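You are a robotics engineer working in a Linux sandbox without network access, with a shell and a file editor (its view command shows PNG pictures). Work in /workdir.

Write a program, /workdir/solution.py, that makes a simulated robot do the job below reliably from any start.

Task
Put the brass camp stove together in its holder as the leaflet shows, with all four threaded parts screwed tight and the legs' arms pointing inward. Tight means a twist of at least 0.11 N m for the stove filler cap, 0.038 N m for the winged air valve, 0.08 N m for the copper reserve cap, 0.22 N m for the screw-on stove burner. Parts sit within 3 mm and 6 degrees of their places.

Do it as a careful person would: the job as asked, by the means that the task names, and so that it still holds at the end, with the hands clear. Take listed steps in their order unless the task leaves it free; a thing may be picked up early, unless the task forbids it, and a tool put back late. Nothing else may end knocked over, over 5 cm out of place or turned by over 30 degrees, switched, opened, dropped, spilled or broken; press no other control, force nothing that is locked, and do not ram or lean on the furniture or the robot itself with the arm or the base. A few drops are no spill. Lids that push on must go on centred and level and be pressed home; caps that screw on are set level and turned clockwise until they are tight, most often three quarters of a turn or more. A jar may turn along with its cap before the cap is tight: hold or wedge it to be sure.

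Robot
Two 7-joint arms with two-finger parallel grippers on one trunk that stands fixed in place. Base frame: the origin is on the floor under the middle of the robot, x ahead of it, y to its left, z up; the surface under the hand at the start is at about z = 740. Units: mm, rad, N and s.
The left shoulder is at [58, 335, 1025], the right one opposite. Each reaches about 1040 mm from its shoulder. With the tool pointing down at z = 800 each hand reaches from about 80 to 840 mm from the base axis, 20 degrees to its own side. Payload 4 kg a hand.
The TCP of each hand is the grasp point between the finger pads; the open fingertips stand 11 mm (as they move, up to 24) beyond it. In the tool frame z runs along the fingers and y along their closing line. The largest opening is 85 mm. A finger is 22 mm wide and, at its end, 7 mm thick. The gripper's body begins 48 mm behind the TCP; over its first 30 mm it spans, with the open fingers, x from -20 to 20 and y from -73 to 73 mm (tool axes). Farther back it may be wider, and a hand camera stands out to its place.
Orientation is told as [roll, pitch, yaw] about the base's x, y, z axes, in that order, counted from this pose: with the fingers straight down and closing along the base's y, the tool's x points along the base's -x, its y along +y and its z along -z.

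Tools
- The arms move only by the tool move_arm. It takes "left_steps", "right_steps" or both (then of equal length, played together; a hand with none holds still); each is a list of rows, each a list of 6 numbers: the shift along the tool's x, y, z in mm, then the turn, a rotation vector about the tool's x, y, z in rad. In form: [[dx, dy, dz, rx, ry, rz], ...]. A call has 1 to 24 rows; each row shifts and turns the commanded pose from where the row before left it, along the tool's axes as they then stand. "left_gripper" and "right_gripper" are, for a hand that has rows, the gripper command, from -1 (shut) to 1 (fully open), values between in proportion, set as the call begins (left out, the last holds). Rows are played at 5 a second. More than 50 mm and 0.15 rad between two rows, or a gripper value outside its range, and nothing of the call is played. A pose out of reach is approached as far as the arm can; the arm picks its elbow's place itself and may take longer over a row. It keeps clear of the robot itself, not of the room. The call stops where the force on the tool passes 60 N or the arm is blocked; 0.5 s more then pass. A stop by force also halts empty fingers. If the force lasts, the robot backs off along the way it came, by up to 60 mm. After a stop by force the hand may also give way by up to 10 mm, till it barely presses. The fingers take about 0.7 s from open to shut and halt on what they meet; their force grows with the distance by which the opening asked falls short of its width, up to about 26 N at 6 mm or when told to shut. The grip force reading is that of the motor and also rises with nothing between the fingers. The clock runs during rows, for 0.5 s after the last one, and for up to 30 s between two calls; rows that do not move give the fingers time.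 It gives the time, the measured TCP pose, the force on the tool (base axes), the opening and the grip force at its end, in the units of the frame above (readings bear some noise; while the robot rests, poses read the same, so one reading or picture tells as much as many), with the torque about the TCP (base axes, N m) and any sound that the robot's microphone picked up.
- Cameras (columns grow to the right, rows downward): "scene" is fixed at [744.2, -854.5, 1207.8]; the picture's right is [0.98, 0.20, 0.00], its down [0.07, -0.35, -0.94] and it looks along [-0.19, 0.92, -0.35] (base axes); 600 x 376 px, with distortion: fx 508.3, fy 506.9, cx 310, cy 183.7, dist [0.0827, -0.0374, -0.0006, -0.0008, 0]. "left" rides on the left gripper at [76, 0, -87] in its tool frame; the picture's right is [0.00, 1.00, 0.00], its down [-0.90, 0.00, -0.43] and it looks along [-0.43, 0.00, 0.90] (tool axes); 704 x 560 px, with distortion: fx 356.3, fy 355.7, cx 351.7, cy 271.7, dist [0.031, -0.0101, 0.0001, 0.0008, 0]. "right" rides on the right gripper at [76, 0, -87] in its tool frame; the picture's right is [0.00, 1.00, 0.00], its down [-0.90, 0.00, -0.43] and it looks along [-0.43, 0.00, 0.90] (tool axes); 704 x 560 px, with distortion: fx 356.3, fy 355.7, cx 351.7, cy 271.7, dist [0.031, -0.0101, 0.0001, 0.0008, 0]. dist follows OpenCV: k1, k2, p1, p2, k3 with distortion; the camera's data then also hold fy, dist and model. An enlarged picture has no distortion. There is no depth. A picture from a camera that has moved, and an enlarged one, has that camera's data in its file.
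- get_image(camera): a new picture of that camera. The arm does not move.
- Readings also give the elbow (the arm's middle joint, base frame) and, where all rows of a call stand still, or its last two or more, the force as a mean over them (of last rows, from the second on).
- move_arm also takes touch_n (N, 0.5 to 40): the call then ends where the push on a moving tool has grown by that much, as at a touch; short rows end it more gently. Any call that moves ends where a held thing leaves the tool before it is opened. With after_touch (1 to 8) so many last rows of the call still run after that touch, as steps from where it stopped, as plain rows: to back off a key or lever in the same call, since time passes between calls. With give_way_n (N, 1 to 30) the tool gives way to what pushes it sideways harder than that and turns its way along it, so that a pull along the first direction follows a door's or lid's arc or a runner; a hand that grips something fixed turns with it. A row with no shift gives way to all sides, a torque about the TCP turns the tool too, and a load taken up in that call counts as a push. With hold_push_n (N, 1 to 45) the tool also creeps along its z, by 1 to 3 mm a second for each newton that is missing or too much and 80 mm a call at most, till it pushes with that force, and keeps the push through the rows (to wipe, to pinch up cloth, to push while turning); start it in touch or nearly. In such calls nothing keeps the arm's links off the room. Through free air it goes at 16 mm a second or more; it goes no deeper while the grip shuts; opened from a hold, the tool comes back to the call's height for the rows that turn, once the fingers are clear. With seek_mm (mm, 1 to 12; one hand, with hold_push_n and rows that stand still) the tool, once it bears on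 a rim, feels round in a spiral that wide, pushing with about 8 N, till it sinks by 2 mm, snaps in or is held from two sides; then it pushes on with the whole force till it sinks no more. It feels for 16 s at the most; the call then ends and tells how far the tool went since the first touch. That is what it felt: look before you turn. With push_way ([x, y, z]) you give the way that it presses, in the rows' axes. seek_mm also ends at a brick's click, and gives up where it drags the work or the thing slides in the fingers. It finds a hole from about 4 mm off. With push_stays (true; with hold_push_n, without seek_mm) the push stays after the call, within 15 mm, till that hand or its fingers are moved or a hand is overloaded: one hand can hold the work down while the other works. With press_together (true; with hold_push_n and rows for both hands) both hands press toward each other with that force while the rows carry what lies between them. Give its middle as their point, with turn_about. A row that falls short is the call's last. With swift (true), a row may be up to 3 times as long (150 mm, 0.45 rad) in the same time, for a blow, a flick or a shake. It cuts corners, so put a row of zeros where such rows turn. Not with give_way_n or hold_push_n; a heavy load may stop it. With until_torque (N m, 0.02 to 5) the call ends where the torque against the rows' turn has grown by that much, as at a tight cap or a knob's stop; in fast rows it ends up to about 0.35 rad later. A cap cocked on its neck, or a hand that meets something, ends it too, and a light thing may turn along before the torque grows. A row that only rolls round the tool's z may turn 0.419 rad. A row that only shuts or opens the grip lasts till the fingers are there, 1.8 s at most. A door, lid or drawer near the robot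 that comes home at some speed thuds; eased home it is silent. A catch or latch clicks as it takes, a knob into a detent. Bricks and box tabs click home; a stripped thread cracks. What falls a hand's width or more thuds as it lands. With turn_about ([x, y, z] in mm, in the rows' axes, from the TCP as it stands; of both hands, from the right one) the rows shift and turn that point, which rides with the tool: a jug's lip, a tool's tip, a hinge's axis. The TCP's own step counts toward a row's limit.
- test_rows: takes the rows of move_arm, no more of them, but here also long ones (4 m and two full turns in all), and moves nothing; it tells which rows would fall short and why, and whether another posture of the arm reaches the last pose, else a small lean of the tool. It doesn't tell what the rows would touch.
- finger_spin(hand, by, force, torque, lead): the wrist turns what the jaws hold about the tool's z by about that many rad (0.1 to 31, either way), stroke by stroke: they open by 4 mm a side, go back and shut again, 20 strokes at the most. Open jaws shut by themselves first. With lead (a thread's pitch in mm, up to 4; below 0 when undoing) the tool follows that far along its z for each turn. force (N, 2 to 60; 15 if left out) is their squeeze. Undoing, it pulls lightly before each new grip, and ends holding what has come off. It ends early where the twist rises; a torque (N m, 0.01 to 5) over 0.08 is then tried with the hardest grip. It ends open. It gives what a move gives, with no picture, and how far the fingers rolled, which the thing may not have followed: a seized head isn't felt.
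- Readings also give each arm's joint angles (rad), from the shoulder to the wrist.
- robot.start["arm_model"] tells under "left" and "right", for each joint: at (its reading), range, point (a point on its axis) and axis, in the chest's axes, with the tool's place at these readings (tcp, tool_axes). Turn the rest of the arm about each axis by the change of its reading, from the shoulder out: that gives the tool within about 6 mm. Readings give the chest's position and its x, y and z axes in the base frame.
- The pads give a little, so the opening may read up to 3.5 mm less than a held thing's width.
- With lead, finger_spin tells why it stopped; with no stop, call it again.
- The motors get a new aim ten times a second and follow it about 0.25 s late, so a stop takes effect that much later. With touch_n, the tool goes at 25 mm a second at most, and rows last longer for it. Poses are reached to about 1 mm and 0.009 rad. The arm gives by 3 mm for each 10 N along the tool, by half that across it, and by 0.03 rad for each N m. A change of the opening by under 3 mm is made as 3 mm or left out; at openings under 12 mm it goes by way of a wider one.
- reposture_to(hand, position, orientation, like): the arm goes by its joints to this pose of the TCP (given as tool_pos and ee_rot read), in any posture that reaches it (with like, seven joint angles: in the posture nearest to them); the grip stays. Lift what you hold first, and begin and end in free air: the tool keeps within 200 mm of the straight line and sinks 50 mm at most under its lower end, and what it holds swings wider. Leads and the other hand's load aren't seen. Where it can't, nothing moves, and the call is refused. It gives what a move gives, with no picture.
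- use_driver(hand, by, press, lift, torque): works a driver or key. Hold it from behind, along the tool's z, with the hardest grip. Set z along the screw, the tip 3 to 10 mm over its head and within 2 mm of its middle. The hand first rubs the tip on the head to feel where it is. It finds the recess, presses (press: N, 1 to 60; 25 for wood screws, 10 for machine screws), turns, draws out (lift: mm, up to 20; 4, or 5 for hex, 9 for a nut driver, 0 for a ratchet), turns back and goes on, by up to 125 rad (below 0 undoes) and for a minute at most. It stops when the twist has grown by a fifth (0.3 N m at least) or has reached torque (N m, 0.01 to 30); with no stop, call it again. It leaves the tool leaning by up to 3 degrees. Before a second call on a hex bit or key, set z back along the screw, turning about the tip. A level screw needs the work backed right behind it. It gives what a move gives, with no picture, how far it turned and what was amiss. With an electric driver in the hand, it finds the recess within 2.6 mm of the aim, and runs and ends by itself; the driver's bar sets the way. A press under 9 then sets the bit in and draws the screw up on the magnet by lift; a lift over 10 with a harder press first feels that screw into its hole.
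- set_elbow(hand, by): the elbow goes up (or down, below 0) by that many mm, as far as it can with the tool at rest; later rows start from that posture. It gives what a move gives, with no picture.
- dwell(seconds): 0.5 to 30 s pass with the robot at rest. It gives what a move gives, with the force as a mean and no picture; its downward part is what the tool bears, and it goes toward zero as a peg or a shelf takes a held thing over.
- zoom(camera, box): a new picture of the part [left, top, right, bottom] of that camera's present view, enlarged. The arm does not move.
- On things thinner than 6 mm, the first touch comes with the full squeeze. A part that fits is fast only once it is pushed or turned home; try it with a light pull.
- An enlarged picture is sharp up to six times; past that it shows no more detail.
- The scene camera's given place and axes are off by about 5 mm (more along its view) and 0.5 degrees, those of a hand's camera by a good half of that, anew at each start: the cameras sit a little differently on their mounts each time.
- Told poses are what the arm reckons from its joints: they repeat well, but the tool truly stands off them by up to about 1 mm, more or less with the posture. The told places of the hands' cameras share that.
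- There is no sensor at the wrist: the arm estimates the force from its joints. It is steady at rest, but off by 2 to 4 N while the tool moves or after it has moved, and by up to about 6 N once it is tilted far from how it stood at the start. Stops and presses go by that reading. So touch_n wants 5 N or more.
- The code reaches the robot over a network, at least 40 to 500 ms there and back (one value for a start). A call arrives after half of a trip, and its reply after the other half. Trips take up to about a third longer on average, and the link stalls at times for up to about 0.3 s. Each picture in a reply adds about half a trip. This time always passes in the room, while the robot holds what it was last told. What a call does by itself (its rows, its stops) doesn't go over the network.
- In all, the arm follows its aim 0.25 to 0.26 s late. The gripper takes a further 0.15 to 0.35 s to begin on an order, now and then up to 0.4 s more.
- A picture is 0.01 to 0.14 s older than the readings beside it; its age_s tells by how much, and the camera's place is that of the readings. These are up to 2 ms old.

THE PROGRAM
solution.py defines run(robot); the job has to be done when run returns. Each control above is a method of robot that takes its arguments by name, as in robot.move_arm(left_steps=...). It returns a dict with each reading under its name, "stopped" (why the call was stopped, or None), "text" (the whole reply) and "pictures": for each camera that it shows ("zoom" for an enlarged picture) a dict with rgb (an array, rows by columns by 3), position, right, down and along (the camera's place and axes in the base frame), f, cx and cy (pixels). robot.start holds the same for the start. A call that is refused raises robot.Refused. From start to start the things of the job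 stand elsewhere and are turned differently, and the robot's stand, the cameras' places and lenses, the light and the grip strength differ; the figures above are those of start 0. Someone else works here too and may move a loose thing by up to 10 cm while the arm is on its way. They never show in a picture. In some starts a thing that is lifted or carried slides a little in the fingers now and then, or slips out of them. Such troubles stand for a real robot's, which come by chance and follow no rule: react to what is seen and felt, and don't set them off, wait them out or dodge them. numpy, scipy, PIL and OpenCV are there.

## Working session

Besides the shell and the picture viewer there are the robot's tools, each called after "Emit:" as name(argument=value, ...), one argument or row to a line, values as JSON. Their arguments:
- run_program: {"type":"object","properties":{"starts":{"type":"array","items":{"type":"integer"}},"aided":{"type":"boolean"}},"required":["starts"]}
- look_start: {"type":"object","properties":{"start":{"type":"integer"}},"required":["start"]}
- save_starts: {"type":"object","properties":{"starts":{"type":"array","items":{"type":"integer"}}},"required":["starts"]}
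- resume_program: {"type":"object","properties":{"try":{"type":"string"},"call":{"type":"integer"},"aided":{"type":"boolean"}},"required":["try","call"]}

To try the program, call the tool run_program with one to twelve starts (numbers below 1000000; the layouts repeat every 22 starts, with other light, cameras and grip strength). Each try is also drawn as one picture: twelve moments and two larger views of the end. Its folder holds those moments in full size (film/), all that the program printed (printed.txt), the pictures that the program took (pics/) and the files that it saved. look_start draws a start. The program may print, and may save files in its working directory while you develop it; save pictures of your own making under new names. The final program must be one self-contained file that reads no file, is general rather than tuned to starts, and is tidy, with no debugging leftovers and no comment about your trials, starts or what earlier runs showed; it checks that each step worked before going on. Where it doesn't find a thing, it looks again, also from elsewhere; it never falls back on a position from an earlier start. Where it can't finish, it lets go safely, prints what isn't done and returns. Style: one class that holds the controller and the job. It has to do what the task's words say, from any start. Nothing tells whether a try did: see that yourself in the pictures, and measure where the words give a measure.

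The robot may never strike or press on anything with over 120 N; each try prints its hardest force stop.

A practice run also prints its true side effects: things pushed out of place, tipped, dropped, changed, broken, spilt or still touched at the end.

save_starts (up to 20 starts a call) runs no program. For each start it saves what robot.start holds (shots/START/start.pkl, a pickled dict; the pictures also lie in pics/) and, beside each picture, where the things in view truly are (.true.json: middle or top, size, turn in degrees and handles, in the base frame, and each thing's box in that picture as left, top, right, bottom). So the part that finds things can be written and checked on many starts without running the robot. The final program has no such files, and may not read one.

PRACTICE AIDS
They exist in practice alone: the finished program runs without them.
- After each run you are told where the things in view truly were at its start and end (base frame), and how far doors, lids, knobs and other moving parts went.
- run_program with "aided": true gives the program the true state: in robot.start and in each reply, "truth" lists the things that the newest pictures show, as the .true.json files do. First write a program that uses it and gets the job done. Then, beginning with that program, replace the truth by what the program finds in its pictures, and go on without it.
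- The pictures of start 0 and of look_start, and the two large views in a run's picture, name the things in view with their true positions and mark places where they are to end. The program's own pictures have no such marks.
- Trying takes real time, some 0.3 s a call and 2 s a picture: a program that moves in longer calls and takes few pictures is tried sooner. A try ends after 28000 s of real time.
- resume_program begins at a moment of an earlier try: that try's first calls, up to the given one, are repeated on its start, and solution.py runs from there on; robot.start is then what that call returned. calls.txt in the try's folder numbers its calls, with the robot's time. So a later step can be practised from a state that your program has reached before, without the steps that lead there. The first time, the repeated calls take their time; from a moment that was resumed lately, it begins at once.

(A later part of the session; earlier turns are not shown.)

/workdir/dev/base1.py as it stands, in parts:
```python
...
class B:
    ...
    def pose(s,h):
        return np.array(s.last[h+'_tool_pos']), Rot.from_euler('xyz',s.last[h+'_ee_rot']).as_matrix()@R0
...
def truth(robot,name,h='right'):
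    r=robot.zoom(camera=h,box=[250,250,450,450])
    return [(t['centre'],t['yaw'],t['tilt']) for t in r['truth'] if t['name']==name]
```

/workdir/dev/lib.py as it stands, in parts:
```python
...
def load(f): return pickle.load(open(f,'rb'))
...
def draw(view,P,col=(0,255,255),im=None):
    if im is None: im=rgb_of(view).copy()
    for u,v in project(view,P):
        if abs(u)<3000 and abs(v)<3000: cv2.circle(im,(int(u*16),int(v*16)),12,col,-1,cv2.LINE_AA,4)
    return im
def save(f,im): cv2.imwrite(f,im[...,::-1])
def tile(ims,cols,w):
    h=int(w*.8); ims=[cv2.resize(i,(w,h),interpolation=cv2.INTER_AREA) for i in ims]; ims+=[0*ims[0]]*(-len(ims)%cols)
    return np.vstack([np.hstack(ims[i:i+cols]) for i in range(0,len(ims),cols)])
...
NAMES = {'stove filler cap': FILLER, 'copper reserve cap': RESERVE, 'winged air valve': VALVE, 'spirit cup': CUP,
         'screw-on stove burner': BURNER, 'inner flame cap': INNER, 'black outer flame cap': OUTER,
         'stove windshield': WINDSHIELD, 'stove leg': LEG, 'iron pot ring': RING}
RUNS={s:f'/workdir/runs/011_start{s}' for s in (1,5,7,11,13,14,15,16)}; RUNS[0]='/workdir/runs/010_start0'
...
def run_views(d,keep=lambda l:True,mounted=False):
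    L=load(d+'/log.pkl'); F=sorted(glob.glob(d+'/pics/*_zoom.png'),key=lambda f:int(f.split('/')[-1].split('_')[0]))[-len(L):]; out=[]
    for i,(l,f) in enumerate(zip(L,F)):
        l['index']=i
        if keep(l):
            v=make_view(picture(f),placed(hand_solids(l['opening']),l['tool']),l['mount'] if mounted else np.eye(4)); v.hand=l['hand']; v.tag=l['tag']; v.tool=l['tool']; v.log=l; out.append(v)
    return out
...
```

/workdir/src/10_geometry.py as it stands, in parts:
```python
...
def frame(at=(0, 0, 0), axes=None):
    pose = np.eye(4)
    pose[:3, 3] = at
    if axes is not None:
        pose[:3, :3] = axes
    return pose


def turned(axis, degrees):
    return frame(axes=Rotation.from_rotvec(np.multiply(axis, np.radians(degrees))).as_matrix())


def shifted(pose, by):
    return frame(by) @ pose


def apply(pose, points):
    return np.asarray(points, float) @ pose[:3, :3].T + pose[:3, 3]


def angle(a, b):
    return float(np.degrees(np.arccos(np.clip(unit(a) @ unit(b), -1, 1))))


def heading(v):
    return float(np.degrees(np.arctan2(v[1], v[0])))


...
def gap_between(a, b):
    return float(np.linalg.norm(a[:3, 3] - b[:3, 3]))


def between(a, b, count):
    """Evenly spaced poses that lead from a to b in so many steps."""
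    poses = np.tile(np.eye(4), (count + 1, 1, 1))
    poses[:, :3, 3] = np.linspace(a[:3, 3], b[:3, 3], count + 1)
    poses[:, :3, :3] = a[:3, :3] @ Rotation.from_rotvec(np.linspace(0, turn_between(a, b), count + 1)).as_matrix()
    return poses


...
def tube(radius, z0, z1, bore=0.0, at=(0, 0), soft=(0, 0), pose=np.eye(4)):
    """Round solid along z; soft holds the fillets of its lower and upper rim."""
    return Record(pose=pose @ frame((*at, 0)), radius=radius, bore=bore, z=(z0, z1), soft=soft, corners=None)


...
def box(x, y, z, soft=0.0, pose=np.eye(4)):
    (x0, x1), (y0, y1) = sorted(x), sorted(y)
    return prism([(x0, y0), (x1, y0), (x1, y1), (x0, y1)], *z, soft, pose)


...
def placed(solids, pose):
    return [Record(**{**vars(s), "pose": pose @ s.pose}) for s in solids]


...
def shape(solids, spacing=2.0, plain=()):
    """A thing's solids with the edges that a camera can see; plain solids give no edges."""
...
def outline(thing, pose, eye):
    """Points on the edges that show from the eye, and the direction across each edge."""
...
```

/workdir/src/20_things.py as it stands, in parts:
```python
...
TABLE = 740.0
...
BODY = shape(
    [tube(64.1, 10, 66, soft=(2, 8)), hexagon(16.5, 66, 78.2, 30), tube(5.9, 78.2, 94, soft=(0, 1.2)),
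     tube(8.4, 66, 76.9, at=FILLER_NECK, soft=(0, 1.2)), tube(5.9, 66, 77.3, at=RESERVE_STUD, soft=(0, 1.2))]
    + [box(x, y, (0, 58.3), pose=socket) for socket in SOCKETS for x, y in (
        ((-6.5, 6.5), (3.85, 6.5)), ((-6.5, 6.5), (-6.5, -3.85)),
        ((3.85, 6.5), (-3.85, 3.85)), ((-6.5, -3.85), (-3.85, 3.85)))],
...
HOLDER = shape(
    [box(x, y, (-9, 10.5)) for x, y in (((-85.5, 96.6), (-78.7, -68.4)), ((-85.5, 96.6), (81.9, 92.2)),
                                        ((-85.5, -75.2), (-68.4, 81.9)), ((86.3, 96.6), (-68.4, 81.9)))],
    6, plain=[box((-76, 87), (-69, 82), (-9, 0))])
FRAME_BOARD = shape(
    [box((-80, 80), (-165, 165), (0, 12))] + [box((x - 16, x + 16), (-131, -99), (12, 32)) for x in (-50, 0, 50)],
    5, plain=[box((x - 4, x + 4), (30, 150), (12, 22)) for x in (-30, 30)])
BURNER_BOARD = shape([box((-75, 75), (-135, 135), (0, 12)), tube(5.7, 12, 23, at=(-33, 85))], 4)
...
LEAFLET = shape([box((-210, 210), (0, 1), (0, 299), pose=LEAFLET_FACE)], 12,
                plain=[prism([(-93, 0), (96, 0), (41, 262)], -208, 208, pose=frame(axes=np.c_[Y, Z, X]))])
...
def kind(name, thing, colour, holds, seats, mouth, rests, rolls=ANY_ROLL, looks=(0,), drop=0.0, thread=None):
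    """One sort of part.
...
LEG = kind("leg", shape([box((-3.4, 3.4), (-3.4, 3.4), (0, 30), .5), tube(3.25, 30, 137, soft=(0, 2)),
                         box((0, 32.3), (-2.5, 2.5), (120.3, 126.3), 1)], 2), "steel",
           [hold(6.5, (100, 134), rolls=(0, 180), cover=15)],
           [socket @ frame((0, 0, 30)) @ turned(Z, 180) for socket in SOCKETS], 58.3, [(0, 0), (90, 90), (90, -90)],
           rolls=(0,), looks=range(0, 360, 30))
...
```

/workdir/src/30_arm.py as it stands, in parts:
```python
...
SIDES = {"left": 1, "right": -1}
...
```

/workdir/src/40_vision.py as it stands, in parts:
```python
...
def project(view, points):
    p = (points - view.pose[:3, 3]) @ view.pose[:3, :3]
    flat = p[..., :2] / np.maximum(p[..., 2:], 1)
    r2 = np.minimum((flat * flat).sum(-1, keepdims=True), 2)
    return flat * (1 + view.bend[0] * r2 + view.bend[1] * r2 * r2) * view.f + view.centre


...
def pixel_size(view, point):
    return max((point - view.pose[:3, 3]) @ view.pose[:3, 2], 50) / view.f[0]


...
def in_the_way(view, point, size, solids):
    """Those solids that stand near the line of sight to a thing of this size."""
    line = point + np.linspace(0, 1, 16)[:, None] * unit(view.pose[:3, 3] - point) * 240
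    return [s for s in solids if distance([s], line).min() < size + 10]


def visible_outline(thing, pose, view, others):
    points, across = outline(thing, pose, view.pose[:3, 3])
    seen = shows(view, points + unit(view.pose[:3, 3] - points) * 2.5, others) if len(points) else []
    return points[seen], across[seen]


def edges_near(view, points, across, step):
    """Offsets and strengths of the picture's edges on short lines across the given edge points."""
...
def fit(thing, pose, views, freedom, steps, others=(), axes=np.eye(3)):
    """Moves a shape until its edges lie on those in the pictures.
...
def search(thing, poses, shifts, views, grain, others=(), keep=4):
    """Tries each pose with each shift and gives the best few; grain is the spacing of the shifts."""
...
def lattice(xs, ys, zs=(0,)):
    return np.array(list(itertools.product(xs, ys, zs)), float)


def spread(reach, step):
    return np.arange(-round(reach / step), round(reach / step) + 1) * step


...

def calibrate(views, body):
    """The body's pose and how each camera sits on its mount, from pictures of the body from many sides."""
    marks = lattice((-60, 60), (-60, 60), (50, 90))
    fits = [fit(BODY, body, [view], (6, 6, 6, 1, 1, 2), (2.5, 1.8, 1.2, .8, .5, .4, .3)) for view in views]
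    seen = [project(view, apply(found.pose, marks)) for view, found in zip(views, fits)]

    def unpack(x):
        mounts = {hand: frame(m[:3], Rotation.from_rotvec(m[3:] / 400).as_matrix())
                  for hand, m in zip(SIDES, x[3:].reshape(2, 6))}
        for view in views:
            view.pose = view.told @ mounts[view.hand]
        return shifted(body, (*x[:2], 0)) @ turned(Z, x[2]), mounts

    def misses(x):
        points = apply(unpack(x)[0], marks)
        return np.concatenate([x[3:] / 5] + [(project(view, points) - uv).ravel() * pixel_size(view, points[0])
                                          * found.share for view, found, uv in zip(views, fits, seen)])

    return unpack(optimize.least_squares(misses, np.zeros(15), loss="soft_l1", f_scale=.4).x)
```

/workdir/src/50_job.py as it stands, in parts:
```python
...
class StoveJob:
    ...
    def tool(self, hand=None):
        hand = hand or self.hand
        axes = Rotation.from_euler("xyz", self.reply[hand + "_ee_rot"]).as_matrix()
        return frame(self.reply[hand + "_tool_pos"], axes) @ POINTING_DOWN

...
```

View /tmp/a.png

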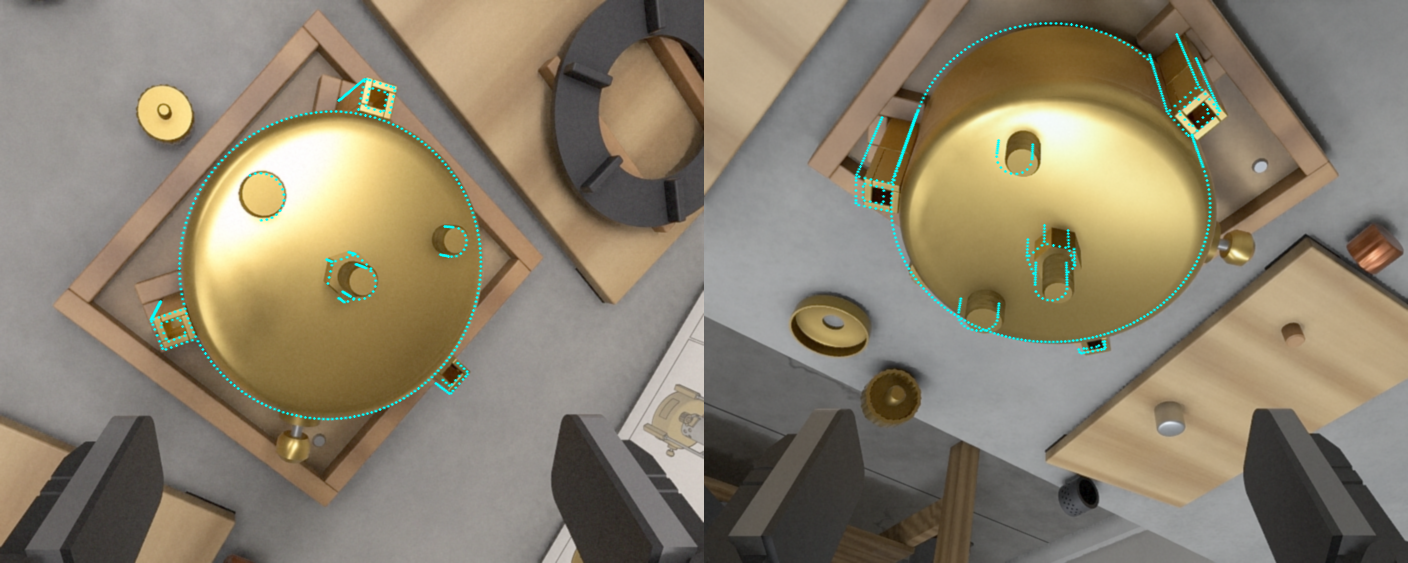

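```bash
cd /workdir; python3 - <<'E'
s=open('src/40_vision.py').read()
s=s[:s.index('def calibrate')]+'''def calibrate(views, body):
    """The body's pose and how a camera sits on its mount, from its pictures of the body from many sides."""
    marks = lattice((-60, 60), (-60, 60), (50, 90))
    fits = [fit(BODY, body, [view], (6, 6, 6, 1, 1, 2), (2.5, 1.8, 1.2, .8, .5, .4, .3)) for view in views]
    seen = [project(view, apply(found.pose, marks)) for view, found in zip(views, fits)]

    def unpack(x):
        mount = frame(x[3:6], Rotation.from_rotvec(x[6:] / 500).as_matrix())
        for view in views:
            view.pose = view.told @ mount
        return shifted(body, (*x[:2], 0)) @ turned(Z, x[2]), mount

    def misses(x):
        points = apply(unpack(x)[0], marks)
        return np.concatenate([x[3:] / 6] + [(project(view, points) - uv).ravel() * pixel_size(view, points[0])
                                             * found.share for view, found, uv in zip(views, fits, seen)])

    return unpack(optimize.least_squares(misses, np.zeros(9), loss="soft_l1", f_scale=.5).x)
'''
open('src/40_vision.py','w').write(s)
E
cat > /tmp/t5.py <<'E'
exec(open('/workdir/dev/lib.py').read())
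C={}
for s,d in RUNS.items():
    T={t['name']:t for t in load(d+'/truth.pkl')}; B=T['brass stove body']; tb=frame(B['centre'])@turned(Z,B['yaw'])@frame((-6.1,-6.75,-47))
    M={};bs=[]
    for h in SIDES:
        V=run_views(d,lambda l:l['tag']=='cal' and l['hand']==h)
        b,M[h]=calibrate(V,shifted(tb,(2,-2,0))@turned(Z,1.5)); bs.append(b)
        F=[fit(BODY,b,[v],(2,2,.01,.01,.01,1),(.8,.5,.3,.3)) for v in V]
        print(s,h[0],(b-tb)[:2,3],round(heading(b[:3,0])-B['yaw'],2),np.r_[M[h][:3,3],Rotation.from_matrix(M[h][:3,:3]).as_rotvec()*1e3].round(1),'res',[round(gap_between(f.pose,b),2) for f in F],[round(heading(v.tool[:3,0])) for v in V])
    C[s]=(between(*bs,2)[1],M)
pickle.dump(C,open('/workdir/dev/cal.pkl','wb'))
E
python3 /tmp/t5.py
```

```text
1 l [1.3  0.19] 0.45 [ 0.2 -0.1 -3.3 -6.6  2.9 -1.5] res [0.32, 0.27, 0.53, 0.14] [-91, -31, -58, 90]
1 r [-1.24  0.79] 0.03 [-1.1 -0.3  0.2 -1.5  2.6  2.9] res [0.28, 0.11, 0.25, 0.18] [-179, 151, 60, 2]
5 l [-0.37 -0.62] -0.08 [ 0.6 -1.  -0.4 -2.7  0.8 -1.3] res [0.11, 0.23, 0.08, 0.39] [-152, -92, -57, -119]
5 r [-0.61  0.1 ] 0.24 [-0.6  2.1  5.4 -5.7 -1.4 -2.3] res [0.09, 0.45, 0.15, 0.07] [-178, 122, 31, -29]
7 l [ 0.5  -0.75] -0.12 [ 2.7  3.1  5.3 -6.4 -1.   1.2] res [0.23, 0.15, 0.25, 0.08] [-121, 0, -31, 88]
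7 r [-0.4   0.21] 0.28 [ 1.2  0.5 -4.8  2.9  1.  -0.4] res [0.37, 0.31, 0.24, 0.35] [179, 24, 31, 66]
11 l [-0.74 -0.14] 0.14 [-3.1  1.6  1.4 -1.8  0.5  0.7] res [0.32, 0.09, 0.12, 0.21] [-121, 0, 57, 61]
11 r [-2.78 -1.23] 0.09 [-3.2  0.3  3.1  0.3  2.3 -2.2] res [0.46, 0.45, 0.3, 0.15] [178, 90, 24, 0]
13 l [-1.56 -0.71] -0.2 [ 1.3  0.2 -0.7 -1.7 -4.9 -4.5] res [0.06, 0.13, 0.03, 0.09] [-92, -31, -58, 90]
13 r [-0.32 -0.88] 0.15 [ 0.6 -1.6  1.7 -1.6  2.   0.7] res [0.06, 0.2, 0.1, 0.01] [-178, 151, 60, 2]
14 l [0.35 0.26] -0.13 [ 1.  -2.  -0.3  3.9  1.2 -0.4] res [0.19, 0.34, 0.08, 0.47] [-92, -24, -30, -59]
14 r [-0.17  0.18] 0.06 [ 1.8 -1.1 -4.5 -3.8  1.8  0.7] res [0.22, 0.05, 0.1, 0.18] [180, 31, 59, -90]
15 l [1.   0.02] 0.2 [ 0.8  1.9 -4.  -4.2  1.7 -2. ] res [0.07, 0.36, 0.17, 0.38] [-92, -24, -30, -57]
15 r [-0.3  -1.21] 0.19 [-2.   2.6  1.3 -6.   2.3 -0.4] res [0.39, 0.26, 0.22, 0.27] [180, 119, 28, 31]
16 l [-0.56 -0.08] -0.01 [-1.5 -1.8 -1.2 -3.1  0.2  0.1] res [0.24, 0.19, 0.18, 0.04] [-121, -59, -90, 90]
16 r [-0.77 -0.48] -0.03 [ 0.9 -2.1  5.4 -5.1  5.2  0.1] res [0.08, 0.18, 0.16, 0.1] [-178, 151, 60, 2]
0 l [-0.15 -0.6 ] -0.08 [-2.3  1.2 -0.7 -5.   1.9  2.1] res [0.18, 0.09, 0.19, 0.09] [-121, -59, 90, 29]
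0 r [-0.4  -1.03] -0.01 [-3.4  0.3  2.2 -3.6  4.7 -1.5] res [0.31, 0.16, 0.12, 0.11] [180, 119, 30, 0]
```

```bash
cd /workdir; cat >> src/40_vision.py <<'E'


def lying(kind, rests, step):
    """Turns that tilt and roll a part as listed and point it every way, about step degrees apart."""
    turns = []
    for tilt, roll in rests:
        count = int(360 * np.sin(np.radians(tilt)) / step)
        ways = np.arange(count) * 360 / count if count else kind.looks
        turns += [turned(Z, way) @ turned(Y, tilt) @ turned(Z, roll) @ frame(-kind.shape.middle) for way in ways]
    return turns


def best_fit(kind, poses, shifts, views, grain, others):
    """Searches a part in these poses, fits the best few and gives the one that explains most."""
    turn = np.degrees(3 * grain / kind.size)
    fits = [fit(kind.shape, found.pose, views, [2 * grain] * 3 + [turn] * 3, grain * np.array([.6, .45, .3, .2, .15]), others)
            for found in search(kind.shape, poses, shifts, views, grain, others, 5)]
    return max(fits, key=lambda found: found.surplus)
E
cat >> dev/lib.py <<'E'
CAL=load('/workdir/dev/cal.pkl')
def calibrated(s,keep):
    V=run_views(RUNS[s],keep)
    for v in V: v.pose=v.told@CAL[s][1][v.hand]
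    return V
def true_fixtures(s):
    out=placed(BODY.solids+HOLDER.solids,CAL[s][0])
    for t in load(RUNS[s]+'/truth.pkl'):
        P=frame((*t['centre'][:2],TABLE))@turned(Z,t['yaw']); k={'stove leaflet':LEAFLET,'stove frame board':FRAME_BOARD,'stove burner board':BURNER_BOARD}.get(t['name'])
        if k: out+=placed(k.solids,P)
    return out
E
cat > /tmp/t7.py <<'E'
exec(open('/workdir/dev/lib.py').read())
names=sys.argv[1:]; OUT={}
try: OUT=load('/workdir/dev/poses.pkl')
except: pass
for n,k in NAMES.items():
  if any(a in n for a in names):
    print(n); ims=[]
    for s in RUNS:
        V=calibrated(s,lambda l:l['tag']==n); O=true_fixtures(s)
        Ts=sorted([t for t in load(RUNS[s]+'/truth.pkl') if t['name']==n],key=lambda t:-t['centre'][1]); t=Ts[len(Ts)//2]; c=np.array(t['centre'])
        if k is LEG: c=c-turned(Z,t['yaw'])[:3,0]*14.5
        step=np.clip(340/k.size,5,22); t0=time.time()
        sh=lattice(spread(8,2),spread(8,2),spread(6,2)); c0=c+[3,-3,1]
        a=best_fit(k,[frame(c0)@T for T in lying(k,k.rests,step)],sh,V,2,O); t1=time.time()
        def show(a): return f"{apply(a.pose,k.shape.middle)-c} tilt {angle(a.pose[:3,2],Z):.0f} h {heading(a.pose[:3,2]):.0f} sh {a.share:.2f} su {a.surplus:.0f}"
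        if k.size<50:
            b=best_fit(k,[frame(c0)@T for T in lying(k,[(x,r) for x in np.linspace(0,180,9) for r in (k.looks if 0<x<180 else [0])],22)],sh,V,2,O)
        else: b=a
        print(f" {s:2d} T{t['tilt']:3d} |",show(a),'|',show(b) if b.surplus>a.surplus*1.03 or angle(a.pose[:3,2],b.pose[:3,2])>8 else '',f'{t1-t0:.1f} {time.time()-t1:.1f}')
        a=max(a,b,key=lambda f:f.surplus); OUT[s,n]=a.pose
        ims.append(draw(V[0],visible_outline(k.shape,a.pose,V[0],O)[0]))
    save(f'/tmp/o_{k.name.split()[0]}.png',tile(ims[:8],4,400))
pickle.dump(OUT,open('/workdir/dev/poses.pkl','wb'))
E
python3 /tmp/t7.py filler copper valve inner outer
```

```text
stove filler cap
  1 T  0 | [ 1.25 -0.06 -0.22] tilt 2 h -68 sh 0.59 su 57 | [ 1.27 -0.05 -0.26] tilt 2 h -71 sh 0.59 su 59 0.9 2.1
  5 T  0 | [-0.27  0.05 -0.11] tilt 1 h 136 sh 0.69 su 101 |  0.7 1.9
  7 T  0 | [ 0.64 -0.7   0.9 ] tilt 1 h 167 sh 0.61 su 66 |  0.8 2.3
 11 T  0 | [-1.17  0.5  -0.21] tilt 1 h -21 sh 0.68 su 97 |  0.9 2.3
 13 T  0 | [-0.36 -1.21 -0.31] tilt 0 h 126 sh 0.72 su 111 |  1.0 2.2
 14 T  0 | [-0.64 -0.54  0.28] tilt 1 h 105 sh 0.65 su 77 | [-0.67 -0.6   0.31] tilt 0 h 114 sh 0.66 su 80 0.7 1.7
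 15 T  0 | [-1.15 -0.91 -0.23] tilt 1 h 20 sh 0.68 su 96 |  0.7 1.7
 16 T  0 | [-0.3  -0.05 -0.22] tilt 1 h -169 sh 0.54 su 50 |  0.8 1.8
  0 T  0 | [-0.01 -0.31 -0.05] tilt 1 h -83 sh 0.73 su 113 |  0.8 2.0
copper reserve cap
  1 T 90 | [ 1.41 -0.55  0.34] tilt 89 h 58 sh 0.63 su 93 |  0.5 1.9
  5 T  0 | [-0.64  0.54  0.1 ] tilt 1 h 55 sh 0.69 su 83 | [-0.6   0.54  0.11] tilt 1 h 114 sh 0.72 su 91 0.6 2.4
  7 T  0 | [-0.16  1.07 -0.6 ] tilt 5 h -170 sh 0.65 su 71 | [-0.13  1.09 -0.65] tilt 5 h -168 sh 0.66 su 73 0.5 2.0
 11 T  0 | [-1.75 -0.77  0.69] tilt 3 h -94 sh 0.52 su 34 |  0.6 1.8
 13 T  0 | [-0.01 -1.19  0.07] tilt 2 h 124 sh 0.69 su 82 |  0.6 2.5
 14 T 90 | [ 0.31 -0.01  0.5 ] tilt 88 h -44 sh 0.78 su 90 |  0.5 1.8
 15 T  0 | [-0.14  0.01 -0.1 ] tilt 1 h 156 sh 0.72 su 80 |  0.5 1.9
 16 T  0 | [-0.14 -0.22 -0.22] tilt 1 h 159 sh 0.66 su 64 | [-0.15 -0.28 -0.16] tilt 2 h 107 sh 0.68 su 68 0.7 1.7
  0 T  0 | [-0.16 -0.73 -0.12] tilt 3 h 138 sh 0.71 su 88 |  0.9 2.0
winged air valve
  1 T114 | [ 1.27  0.08 -1.38] tilt 114 h -175 sh 0.60 su 103 | [ 1.26 -0.07 -1.61] tilt 115 h -173 sh 0.63 su 116 0.5 5.7
  5 T103 | [-0.92  0.43  0.53] tilt 104 h 112 sh 0.59 su 95 |  0.5 5.9
  7 T114 | [-0.66  0.26  0.35] tilt 116 h 103 sh 0.59 su 95 | [-0.63  0.17  0.4 ] tilt 115 h 103 sh 0.60 su 100 0.5 5.5
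 11 T114 | [-2.96 -0.39 -0.55] tilt 116 h -32 sh 0.53 su 69 | [-2.96 -0.4  -0.53] tilt 116 h -32 sh 0.54 su 71 0.6 5.6
 13 T114 | [ 0.65 -1.13 -0.03] tilt 116 h -164 sh 0.65 su 124 |  0.7 6.0
 14 T114 | [0.28 0.62 0.25] tilt 115 h -113 sh 0.60 su 110 |  0.6 7.1
 15 T114 | [0.6  0.39 0.39] tilt 117 h 139 sh 0.56 su 78 |  0.6 5.9
 16 T114 | [0.1  0.41 0.21] tilt 116 h -122 sh 0.62 su 110 |  0.6 7.7
  0 T114 | [-0.02 -0.3   0.24] tilt 116 h -92 sh 0.63 su 119 |  0.6 7.1
inner flame cap
  1 T  0 | [-0.78  0.86 -0.39] tilt 1 h 109 sh 0.71 su 85 |  0.5 1.7
  5 T  0 | [-0.14  0.46 -0.47] tilt 2 h -139 sh 0.59 su 52 | [-0.14  0.46 -0.49] tilt 2 h -143 sh 0.60 su 54 0.5 1.7
  7 T  0 | [-0.97 -0.52 -0.24] tilt 1 h 25 sh 0.57 su 46 |  0.5 1.7
 11 T  0 | [-3.19  1.51  0.39] tilt 1 h -58 sh 0.53 su 36 |  0.6 1.5
 13 T  0 | [ 0.53 -0.83 -0.51] tilt 1 h -62 sh 0.62 su 58 | [ 0.53 -0.83 -0.49] tilt 1 h -70 sh 0.63 su 61 0.5 1.8
 14 T  0 | [ 0.58  0.38 -0.23] tilt 4 h 163 sh 0.59 su 38 |  0.5 1.4
 15 T  0 | [-0.8  -1.4  -0.31] tilt 0 h -48 sh 0.51 su 31 |  0.5 1.6
 16 T  0 | [-0.26 -0.33 -0.76] tilt 2 h 27 sh 0.51 su 30 |  0.5 1.6
  0 T 90 | [-0.68 -0.25  0.32] tilt 91 h 49 sh 0.70 su 99 |  0.5 1.5
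black outer flame cap
  1 T 90 | [ 0.08  1.03 -0.3 ] tilt 90 h -135 sh 0.67 su 130 |  0.6 1.9
  5 T  0 | [ 0.09  0.13 -0.6 ] tilt 3 h 130 sh 0.57 su 66 |  0.9 1.8
  7 T  0 | [-0.44  0.67 -1.36] tilt 3 h 179 sh 0.64 su 96 |  0.7 2.4
 11 T  0 | [-2.65  1.49 -1.06] tilt 1 h 24 sh 0.46 su 22 | [-2.66  1.5  -1.07] tilt 1 h 21 sh 0.46 su 23 0.7 1.9
 13 T 29 | [ 0.67 -1.27 -0.89] tilt 29 h 135 sh 0.65 su 95 |  0.7 2.0
 14 T  0 | [ 0.3   0.24 -0.58] tilt 2 h -99 sh 0.64 su 72 |  0.7 1.8
 15 T  0 | [-0.89 -1.41 -0.94] tilt 2 h 104 sh 0.58 su 71 |  0.7 1.8
 16 T 29 | [-0.94 -0.35 -0.44] tilt 26 h -109 sh 0.53 su 50 | [-0.82 -0.36 -0.33] tilt 28 h -111 sh 0.55 su 59 0.7 1.8
  0 T 89 | [-0.67 -0.54 -0.67] tilt 89 h 14 sh 0.60 su 134 |  0.6 1.7
```

```bash
cd /workdir; python3 /tmp/t7.py cup burner wind leg ring | cut -c1-130; python3 - <<'E'
import cv2,numpy as np
cv2.imwrite('/tmp/a.png',np.vstack([cv2.imread(f'/tmp/o_{n}.png')[:320] for n in ('air','outer','inner','reserve')]))
E
```

```text
spirit cup
  1 T  0 | [-0.55  0.57  0.36] tilt 1 h 166 sh 0.75 su 276 |  0.7 1.5
  5 T  0 | [ 0.08 -0.32  0.24] tilt 0 h 126 sh 0.67 su 214 |  0.6 1.4
  7 T  0 | [-0.13 -0.29 -0.12] tilt 1 h 14 sh 0.60 su 159 |  0.7 1.5
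 11 T  0 | [-0.79 -0.21  0.63] tilt 1 h 46 sh 0.69 su 234 |  0.6 1.3
 13 T  0 | [-1.62 -0.46  1.  ] tilt 0 h 93 sh 0.62 su 177 |  0.6 1.6
 14 T  0 | [-0.8  -0.1   0.24] tilt 0 h 46 sh 0.73 su 271 |  0.7 1.7
 15 T  0 | [-0.16 -1.78  1.04] tilt 1 h 65 sh 0.66 su 190 |  0.7 1.7
 16 T  0 | [-0.63 -0.19  0.68] tilt 0 h -83 sh 0.67 su 218 |  0.9 1.6
  0 T  0 | [-0.19 -0.24  0.11] tilt 1 h -130 sh 0.77 su 274 |  0.7 1.6
screw-on stove burner
  1 T 71 | [-0.29  0.66  0.59] tilt 71 h 57 sh 0.66 su 186 |  1.0 3.1
  5 T 71 | [-0.32 -0.66  0.16] tilt 72 h 3 sh 0.67 su 211 |  1.2 3.7
  7 T 71 | [-0.49  0.04 -0.83] tilt 72 h 154 sh 0.48 su 59 | [-0.47  0.05 -0.96] tilt 72 h 154 sh 0.50 su 71 1.1 3.4
 11 T 71 | [-4.2   1.72 -2.61] tilt 71 h -144 sh 0.49 su 85 |  1.1 3.8
 13 T 72 | [ 0.2  -1.56 -0.01] tilt 73 h 76 sh 0.67 su 220 |  1.1 3.6
 14 T 71 | [-0.11  0.39  0.7 ] tilt 71 h 129 sh 0.67 su 190 |  1.2 3.1
 15 T 71 | [-1.2  -0.96  0.64] tilt 72 h 67 sh 0.53 su 109 |  0.9 2.5
 16 T 71 | [-0.11  0.28  0.94] tilt 71 h 68 sh 0.65 su 172 |  0.8 2.5
  0 T 72 | [-0.79 -0.85 -0.23] tilt 73 h 121 sh 0.63 su 158 |  0.8 2.5
stove windshield
  1 T  0 | [ 1.64 -0.2  -0.88] tilt 180 h 18 sh 0.72 su 246 | [ 1.64 -0.21 -0.88] tilt 0 h -165 sh 0.72 su 248 0.9 1.3
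  5 T  0 | [-0.12  0.06  0.36] tilt 180 h -91 sh 0.83 su 295 |  0.8 1.4
  7 T  0 | [-0.01 -0.94  0.49] tilt 0 h -63 sh 0.55 su 124 |  0.9 1.4
 11 T 19 | [-5.17 -4.66 -3.94] tilt 95 h -134 sh 0.21 su -111 | [-1.58 -0.65  2.58] tilt 161 h 50 sh 0.51 su 84 0.9 1.4
 13 T 13 | [-0.41 -1.21 -0.28] tilt 167 h 104 sh 0.82 su 286 |  0.9 1.3
 14 T  0 | [0.5  0.47 0.03] tilt 180 h 146 sh 0.73 su 263 |  0.9 1.3
 15 T 18 | [-0.21 -0.41  0.34] tilt 163 h 48 sh 0.55 su 115 | [-0.05 -0.19  0.51] tilt 162 h 48 sh 0.71 su 242 0.8 1.2
 16 T  0 | [-0.32 -0.07  0.63] tilt 0 h 124 sh 0.79 su 295 |  0.7 1.1
  0 T  0 | [-0.35 -0.51  0.56] tilt 0 h 169 sh 0.70 su 232 |  0.8 1.3
stove leg
  1 T  2 | [-0.19 -1.08  9.06] tilt 92 h -75 sh 0.16 su -170 | [-0.19 -1.08  9.06] tilt 92 h -75 sh 0.16 su -170 2.3 0.0
  5 T  2 | [ -4.14 -13.96   7.51] tilt 4 h 84 sh 0.17 su -142 | [ -4.14 -13.96   7.51] tilt 4 h 84 sh 0.17 su -142 2.3 0.0
  7 T  2 | [-8.17  6.13 -4.69] tilt 3 h 10 sh 0.19 su -131 | [-8.17  6.13 -4.69] tilt 3 h 10 sh 0.19 su -131 2.3 0.0
 11 T  2 | [11.15 -8.25  3.4 ] tilt 3 h 41 sh 0.23 su -106 | [11.15 -8.25  3.4 ] tilt 3 h 41 sh 0.23 su -106 2.2 0.0
 13 T  2 | [ 3.62 -6.93  9.88] tilt 3 h 79 sh 0.19 su -139 | [ 3.62 -6.93  9.88] tilt 3 h 79 sh 0.19 su -139 2.3 0.0
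 14 T  2 | [  1.49 -11.69  -0.72] tilt 5 h 32 sh 0.24 su -100 | [  1.49 -11.69  -0.72] tilt 5 h 32 sh 0.24 su -100 2.2 0.0
 15 T  2 | [-4.79 -2.28 -1.78] tilt 2 h -21 sh 0.21 su -129 | [-4.79 -2.28 -1.78] tilt 2 h -21 sh 0.21 su -129 2.2 0.0
 16 T  2 | [-5.26 -2.49 -3.54] tilt 5 h 68 sh 0.18 su -138 | [-5.26 -2.49 -3.54] tilt 5 h 68 sh 0.18 su -138 2.2 0.0
  0 T  2 | [-2.01  4.11 -3.49] tilt 85 h 63 sh 0.16 su -176 | [-2.01  4.11 -3.49] tilt 85 h 63 sh 0.16 su -176 2.3 0.0
iron pot ring
  1 T  0 | [ 2.32 -0.34 -0.15] tilt 1 h -171 sh 0.57 su 209 |  0.3 0.0
  5 T  0 | [-0.45 -0.75  0.11] tilt 0 h 85 sh 0.67 su 336 |  0.4 0.0
  7 T  0 | [ 0.63 -0.42 -0.6 ] tilt 1 h 6 sh 0.44 su 46 |  0.3 0.0
 11 T  0 | [-0.89 -0.24  0.2 ] tilt 0 h 94 sh 0.57 su 203 |  0.3 0.0
 13 T  0 | [-1.44 -0.75  0.73] tilt 0 h -45 sh 0.59 su 237 |  0.4 0.0
 14 T  0 | [0.27 0.7  0.34] tilt 0 h -168 sh 0.62 su 266 |  0.3 0.0
 15 T  0 | [ 0.31 -0.39  0.46] tilt 0 h -179 sh 0.58 su 219 |  0.3 0.0
 16 T  0 | [-0.1  -0.4   0.67] tilt 0 h 9 sh 0.59 su 242 |  0.3 0.0
  0 T  0 | [ 0.39 -0.23  0.7 ] tilt 0 h -106 sh 0.63 su 292 |  0.3 0.0
```

View /tmp/a.png

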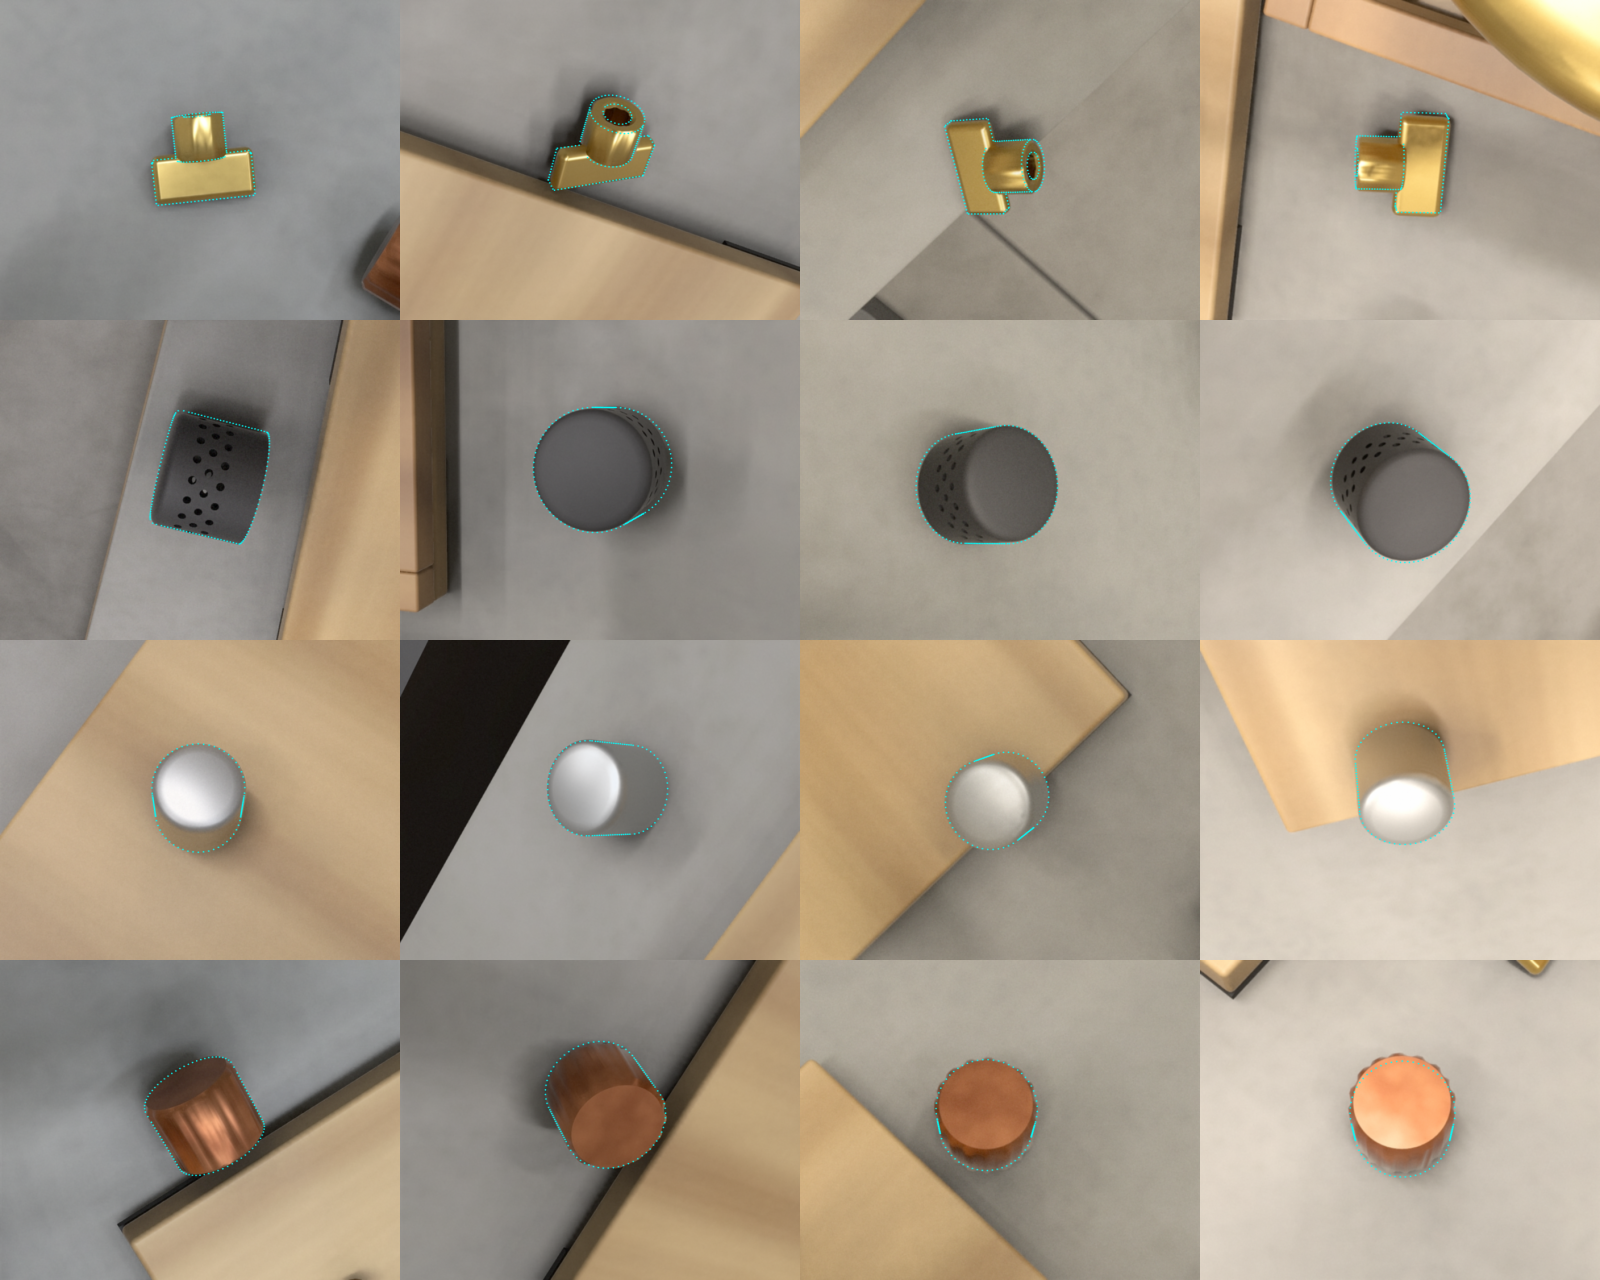

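```bash
cd /workdir; sed -i 's/c=c-turned(Z,t\[.yaw.\])\[:3,0\]\*14.5/c=c+turned(Z,t["yaw"])[:3,0]*14.5/' /tmp/t7.py; python3 /tmp/t7.py leg | cut -c1-75
cat > dev/dims.py <<'E'
exec(open('/workdir/dev/lib.py').read())
from scipy.spatial import cKDTree
def fit_dims(build,dims,free,groups,steps=(.6,.5,.4,.3,.3,.2,.2,.15),view_sig=.5,dim_sig=2):
    dims=dict(dims); nv=sum(len(g.views) for g in groups); n=len(free)+6*len(groups)+3*nv; tot=np.zeros(n)
    sig=np.r_[[dim_sig]*len(free),np.concatenate([getattr(g,'sig',(3,3,3,.1,.1,.1)) for g in groups]),[view_sig]*3*nv]
    for step in steps:
        th=build(dims); alt=[build({**dims,k:dims[k]+.02}) for k in free]; J=[];OFF=[];W=[];S=[];iv=0
        for ig,g in enumerate(groups):
            for v in g.views:
                eye=v.pose[:3,3]; P,M=visible_outline(th,g.pose,v,in_the_way(v,g.pose[:3,3],70,g.others))
                if len(P)>3:
                    j=np.zeros((len(P),n))
                    for i,a in enumerate(alt):
                        Q,_=outline(a,g.pose,eye); d,ix=cKDTree(Q).query(P); j[:,i]=np.where(d<.06,((Q[ix]-P)*M).sum(1)/.02,0)
                    o=len(free)+6*ig; j[:,o:o+3]=M; j[:,o+3:o+6]=np.cross(P-g.pose[:3,3],M)
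                    o=len(free)+6*len(groups)+3*iv; j[:,o:o+3]=-M
                    off,w,st=edges_near(v,P,M,step); J.append(j);OFF.append(off);W.append(w);S.append(np.full(len(P),st))
                iv+=1
        J,OFF,W,S=np.vstack(J),np.vstack(OFF),np.vstack(W),np.concatenate(S); x=np.zeros(n)
        for sg in (2.5,2,1.5,1.5,1.2,1.2):
            a=W*np.exp(-.5*((OFF-(J@x)[:,None])/(sg*S[:,None]))**2); t=a.sum(1); y=(a*OFF).sum(1)/(t+1e-9); w=t/(t+.15)/S**2/4
            x=np.linalg.solve(J.T@(J*w[:,None])+np.diag(sig**-2.),J.T@(w*y)-tot/sig**2)
        tot+=x; iv=0
        for i,k in enumerate(free): dims[k]+=x[i]
        for ig,g in enumerate(groups):
            o=len(free)+6*ig; g.pose=frame(g.pose[:3,3]+x[o:o+3],Rotation.from_rotvec(x[o+3:o+6]).as_matrix()@g.pose[:3,:3])
            for v in g.views:
                o=len(free)+6*len(groups)+3*iv; v.pose=shifted(v.pose,x[o:o+3]); iv+=1
    print({k:round(float(dims[k]),2) for k in free},'hit',round(float(np.mean(t>.3)),2),'res',round(float(np.median(abs(y-J@x)[t>.3])),3))
    return dims
POSES=load('/workdir/dev/poses.pkl')
def groups(n,only=RUNS): return [Record(pose=POSES[s,n],views=calibrated(s,lambda l:l['tag']==n),others=true_fixtures(s)) for s in only]
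def go(n,build,dims,pic=None,only=RUNS,fixed=()):
    G=groups(n,only); print(n,end=' '); d=fit_dims(build,dims,[k for k in dims if k not in fixed],G); th=build(d)
    print('   low',[round(float(apply(g.pose,th.points)[:,2].min()),1) for g in G],'tilt',[round(angle(g.pose[:3,2],Z)) for g in G])
    return [draw(G[i].views[j],visible_outline(th,G[i].pose,G[i].views[j],G[i].others)[0]) for i,j in pic or []]
E
cat > /tmp/t8.py <<'E'
exec(open('/workdir/dev/dims.py').read())
I=[]
I+=go('stove filler cap',lambda d:shape([tube(d['R'],0,d['h0'],8.8,soft=(d['s0'],d['s'])),tube(d['r'],d['h0']-1,d['h']),tube(d['rs'],d['h'],d['H'],soft=(0,d['ss']))],1.2),dict(R=12.7,h0=13,s0=.8,s=1,r=11.8,h=14,rs=2.95,H=21.8,ss=1),[(1,0),(3,1)])
I+=go('copper reserve cap',lambda d:shape([tube(d['R'],0,d['h0'],d['b'],soft=(d['s0'],d['s'])),tube(d['r'],d['h0']-1,d['h'])],1.2),dict(R=11.3,h0=16.8,s0=.8,s=1,r=10.4,h=17.6,b=6.3),[(0,1),(5,1)])
I+=go('winged air valve',lambda d:shape([tube(d['R'],0,d['h'],d['b']),box((-d['w'],d['w']),(-d['t'],d['t']),(d['z0'],d['H']),d['s'])],.9),dict(R=6.3,h=10.5,b=3.3,w=12.3,t=2,z0=10,H=21,s=1),[(1,1),(4,1)])
I+=go('inner flame cap',lambda d:shape([tube(d['R'],0,14,d['b']),tube(d['R'],14,d['H'],soft=(0,d['s']))],1.2),dict(R=10,H=18,b=6.6,s=1.5),[(8,1),(8,2)])
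I+=go('black outer flame cap',lambda d:shape([tube(d['R'],0,20,d['b']),tube(d['R'],20,d['H'],soft=(0,d['s']))],1.2),dict(R=15,H=24,b=11,s=1.5),[(8,1),(0,1)])
I+=go('spirit cup',lambda d:shape([tube(d['R'],0,d['f'],d['b'],soft=(d['s'],0)),tube(d['R'],d['f'],d['H'],d['ri'])],1.6),dict(R=24,f=2.4,b=6.7,s=1.5,H=12,ri=22.5),[(0,1),(1,1)])
save('/tmp/a.png',tile(I,4,400))
E
python3 /tmp/t8.py
```

```text
stove leg
  1 T  2 | [ 1.09 -1.25 -1.82] tilt 2 h 47 sh 0.69 su 161 |  1.8 0.0
  5 T  2 | [ 0.33 -0.03 -1.33] tilt 2 h -0 sh 0.68 su 174 |  1.8 0.0
  7 T  2 | [ 0.61  0.34 -0.61] tilt 3 h 40 sh 0.44 su 22 |  1.8 0.0
 11 T  2 | [0.08 0.47 6.81] tilt 2 h 48 sh 0.48 su 48 |  1.7 0.0
 13 T  2 | [-1.34  0.35 -0.46] tilt 2 h 45 sh 0.81 su 254 |  1.8 0.0
 14 T  2 | [ 0.15 -0.03 -3.1 ] tilt 2 h 43 sh 0.70 su 178 |  2.2 0.0
 15 T  2 | [ 0.29 -0.47 -0.65] tilt 2 h 48 sh 0.73 su 200 |  2.1 0.0
 16 T  2 | [ 0.38 -0.19  1.29] tilt 2 h 45 sh 0.62 su 132 |  2.0 0.0
  0 T  2 | [-0.37 -0.11 -0.48] tilt 2 h 51 sh 0.82 su 253 |  1.9 0.0
stove filler cap {'R': 12.59, 'h0': 18.33, 's0': 1.91, 's': 7.32, 'r': 11.8, 'h': 14.0, 'rs': 2.96, 'H': 28.22, 'ss': 8.15} hit 0.61 res 0.08
   low [738.9, 739.6, 740.3, 739.8, 739.5, 739.3, 751.4, 739.7, 739.3] tilt [2, 2, 2, 2, 1, 0, 2, 0, 1]
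copper reserve cap {'R': 11.3, 'h0': 18.13, 's0': 0.98, 's': 2.03, 'r': 10.4, 'h': 17.6, 'b': 10.38} hit 0.91 res 0.063
   low [741.2, 740.1, 739.4, 741.4, 740.2, 740.0, 751.7, 740.0, 751.7] tilt [91, 0, 0, 0, 0, 87, 0, 0, 1]
winged air valve {'R': 6.4, 'h': 9.78, 'b': 2.95, 'w': 12.34, 't': 2.11, 'z0': 8.8, 'H': 20.5, 's': 1.79} hit 0.85 res 0.067
   low [739.9, 740.1, 740.1, 740.6, 739.8, 740.0, 739.8, 740.1, 740.3] tilt [115, 103, 115, 116, 114, 115, 115, 115, 113]
inner flame cap {'R': 10.16, 'H': 17.88, 'b': 6.63, 's': 2.22} hit 0.86 res 0.027
   low [752.2, 740.1, 752.5, 752.0, 740.1, 740.0, 740.3, 740.3, 740.2] tilt [0, 0, 0, 0, 0, 1, 0, 0, 90]
black outer flame cap {'R': 14.73, 'H': 23.8, 'b': 11.42, 's': 2.31} hit 0.97 res 0.023
   low [740.4, 740.2, 740.0, 739.6, 740.4, 740.1, 752.0, 740.0, 739.5] tilt [90, 0, 0, 1, 29, 0, 0, 29, 89]
spirit cup {'R': 23.45, 'f': -2.68, 'b': 6.65, 's': -1.76, 'H': 7.99, 'ri': 23.44} hit 0.67 res 0.085
   low [740.8, 752.5, 739.5, 751.5, 751.3, 741.0, 741.9, 739.6, 739.9] tilt [0, 1, 1, 2, 2, 0, 1, 2, 2]
```

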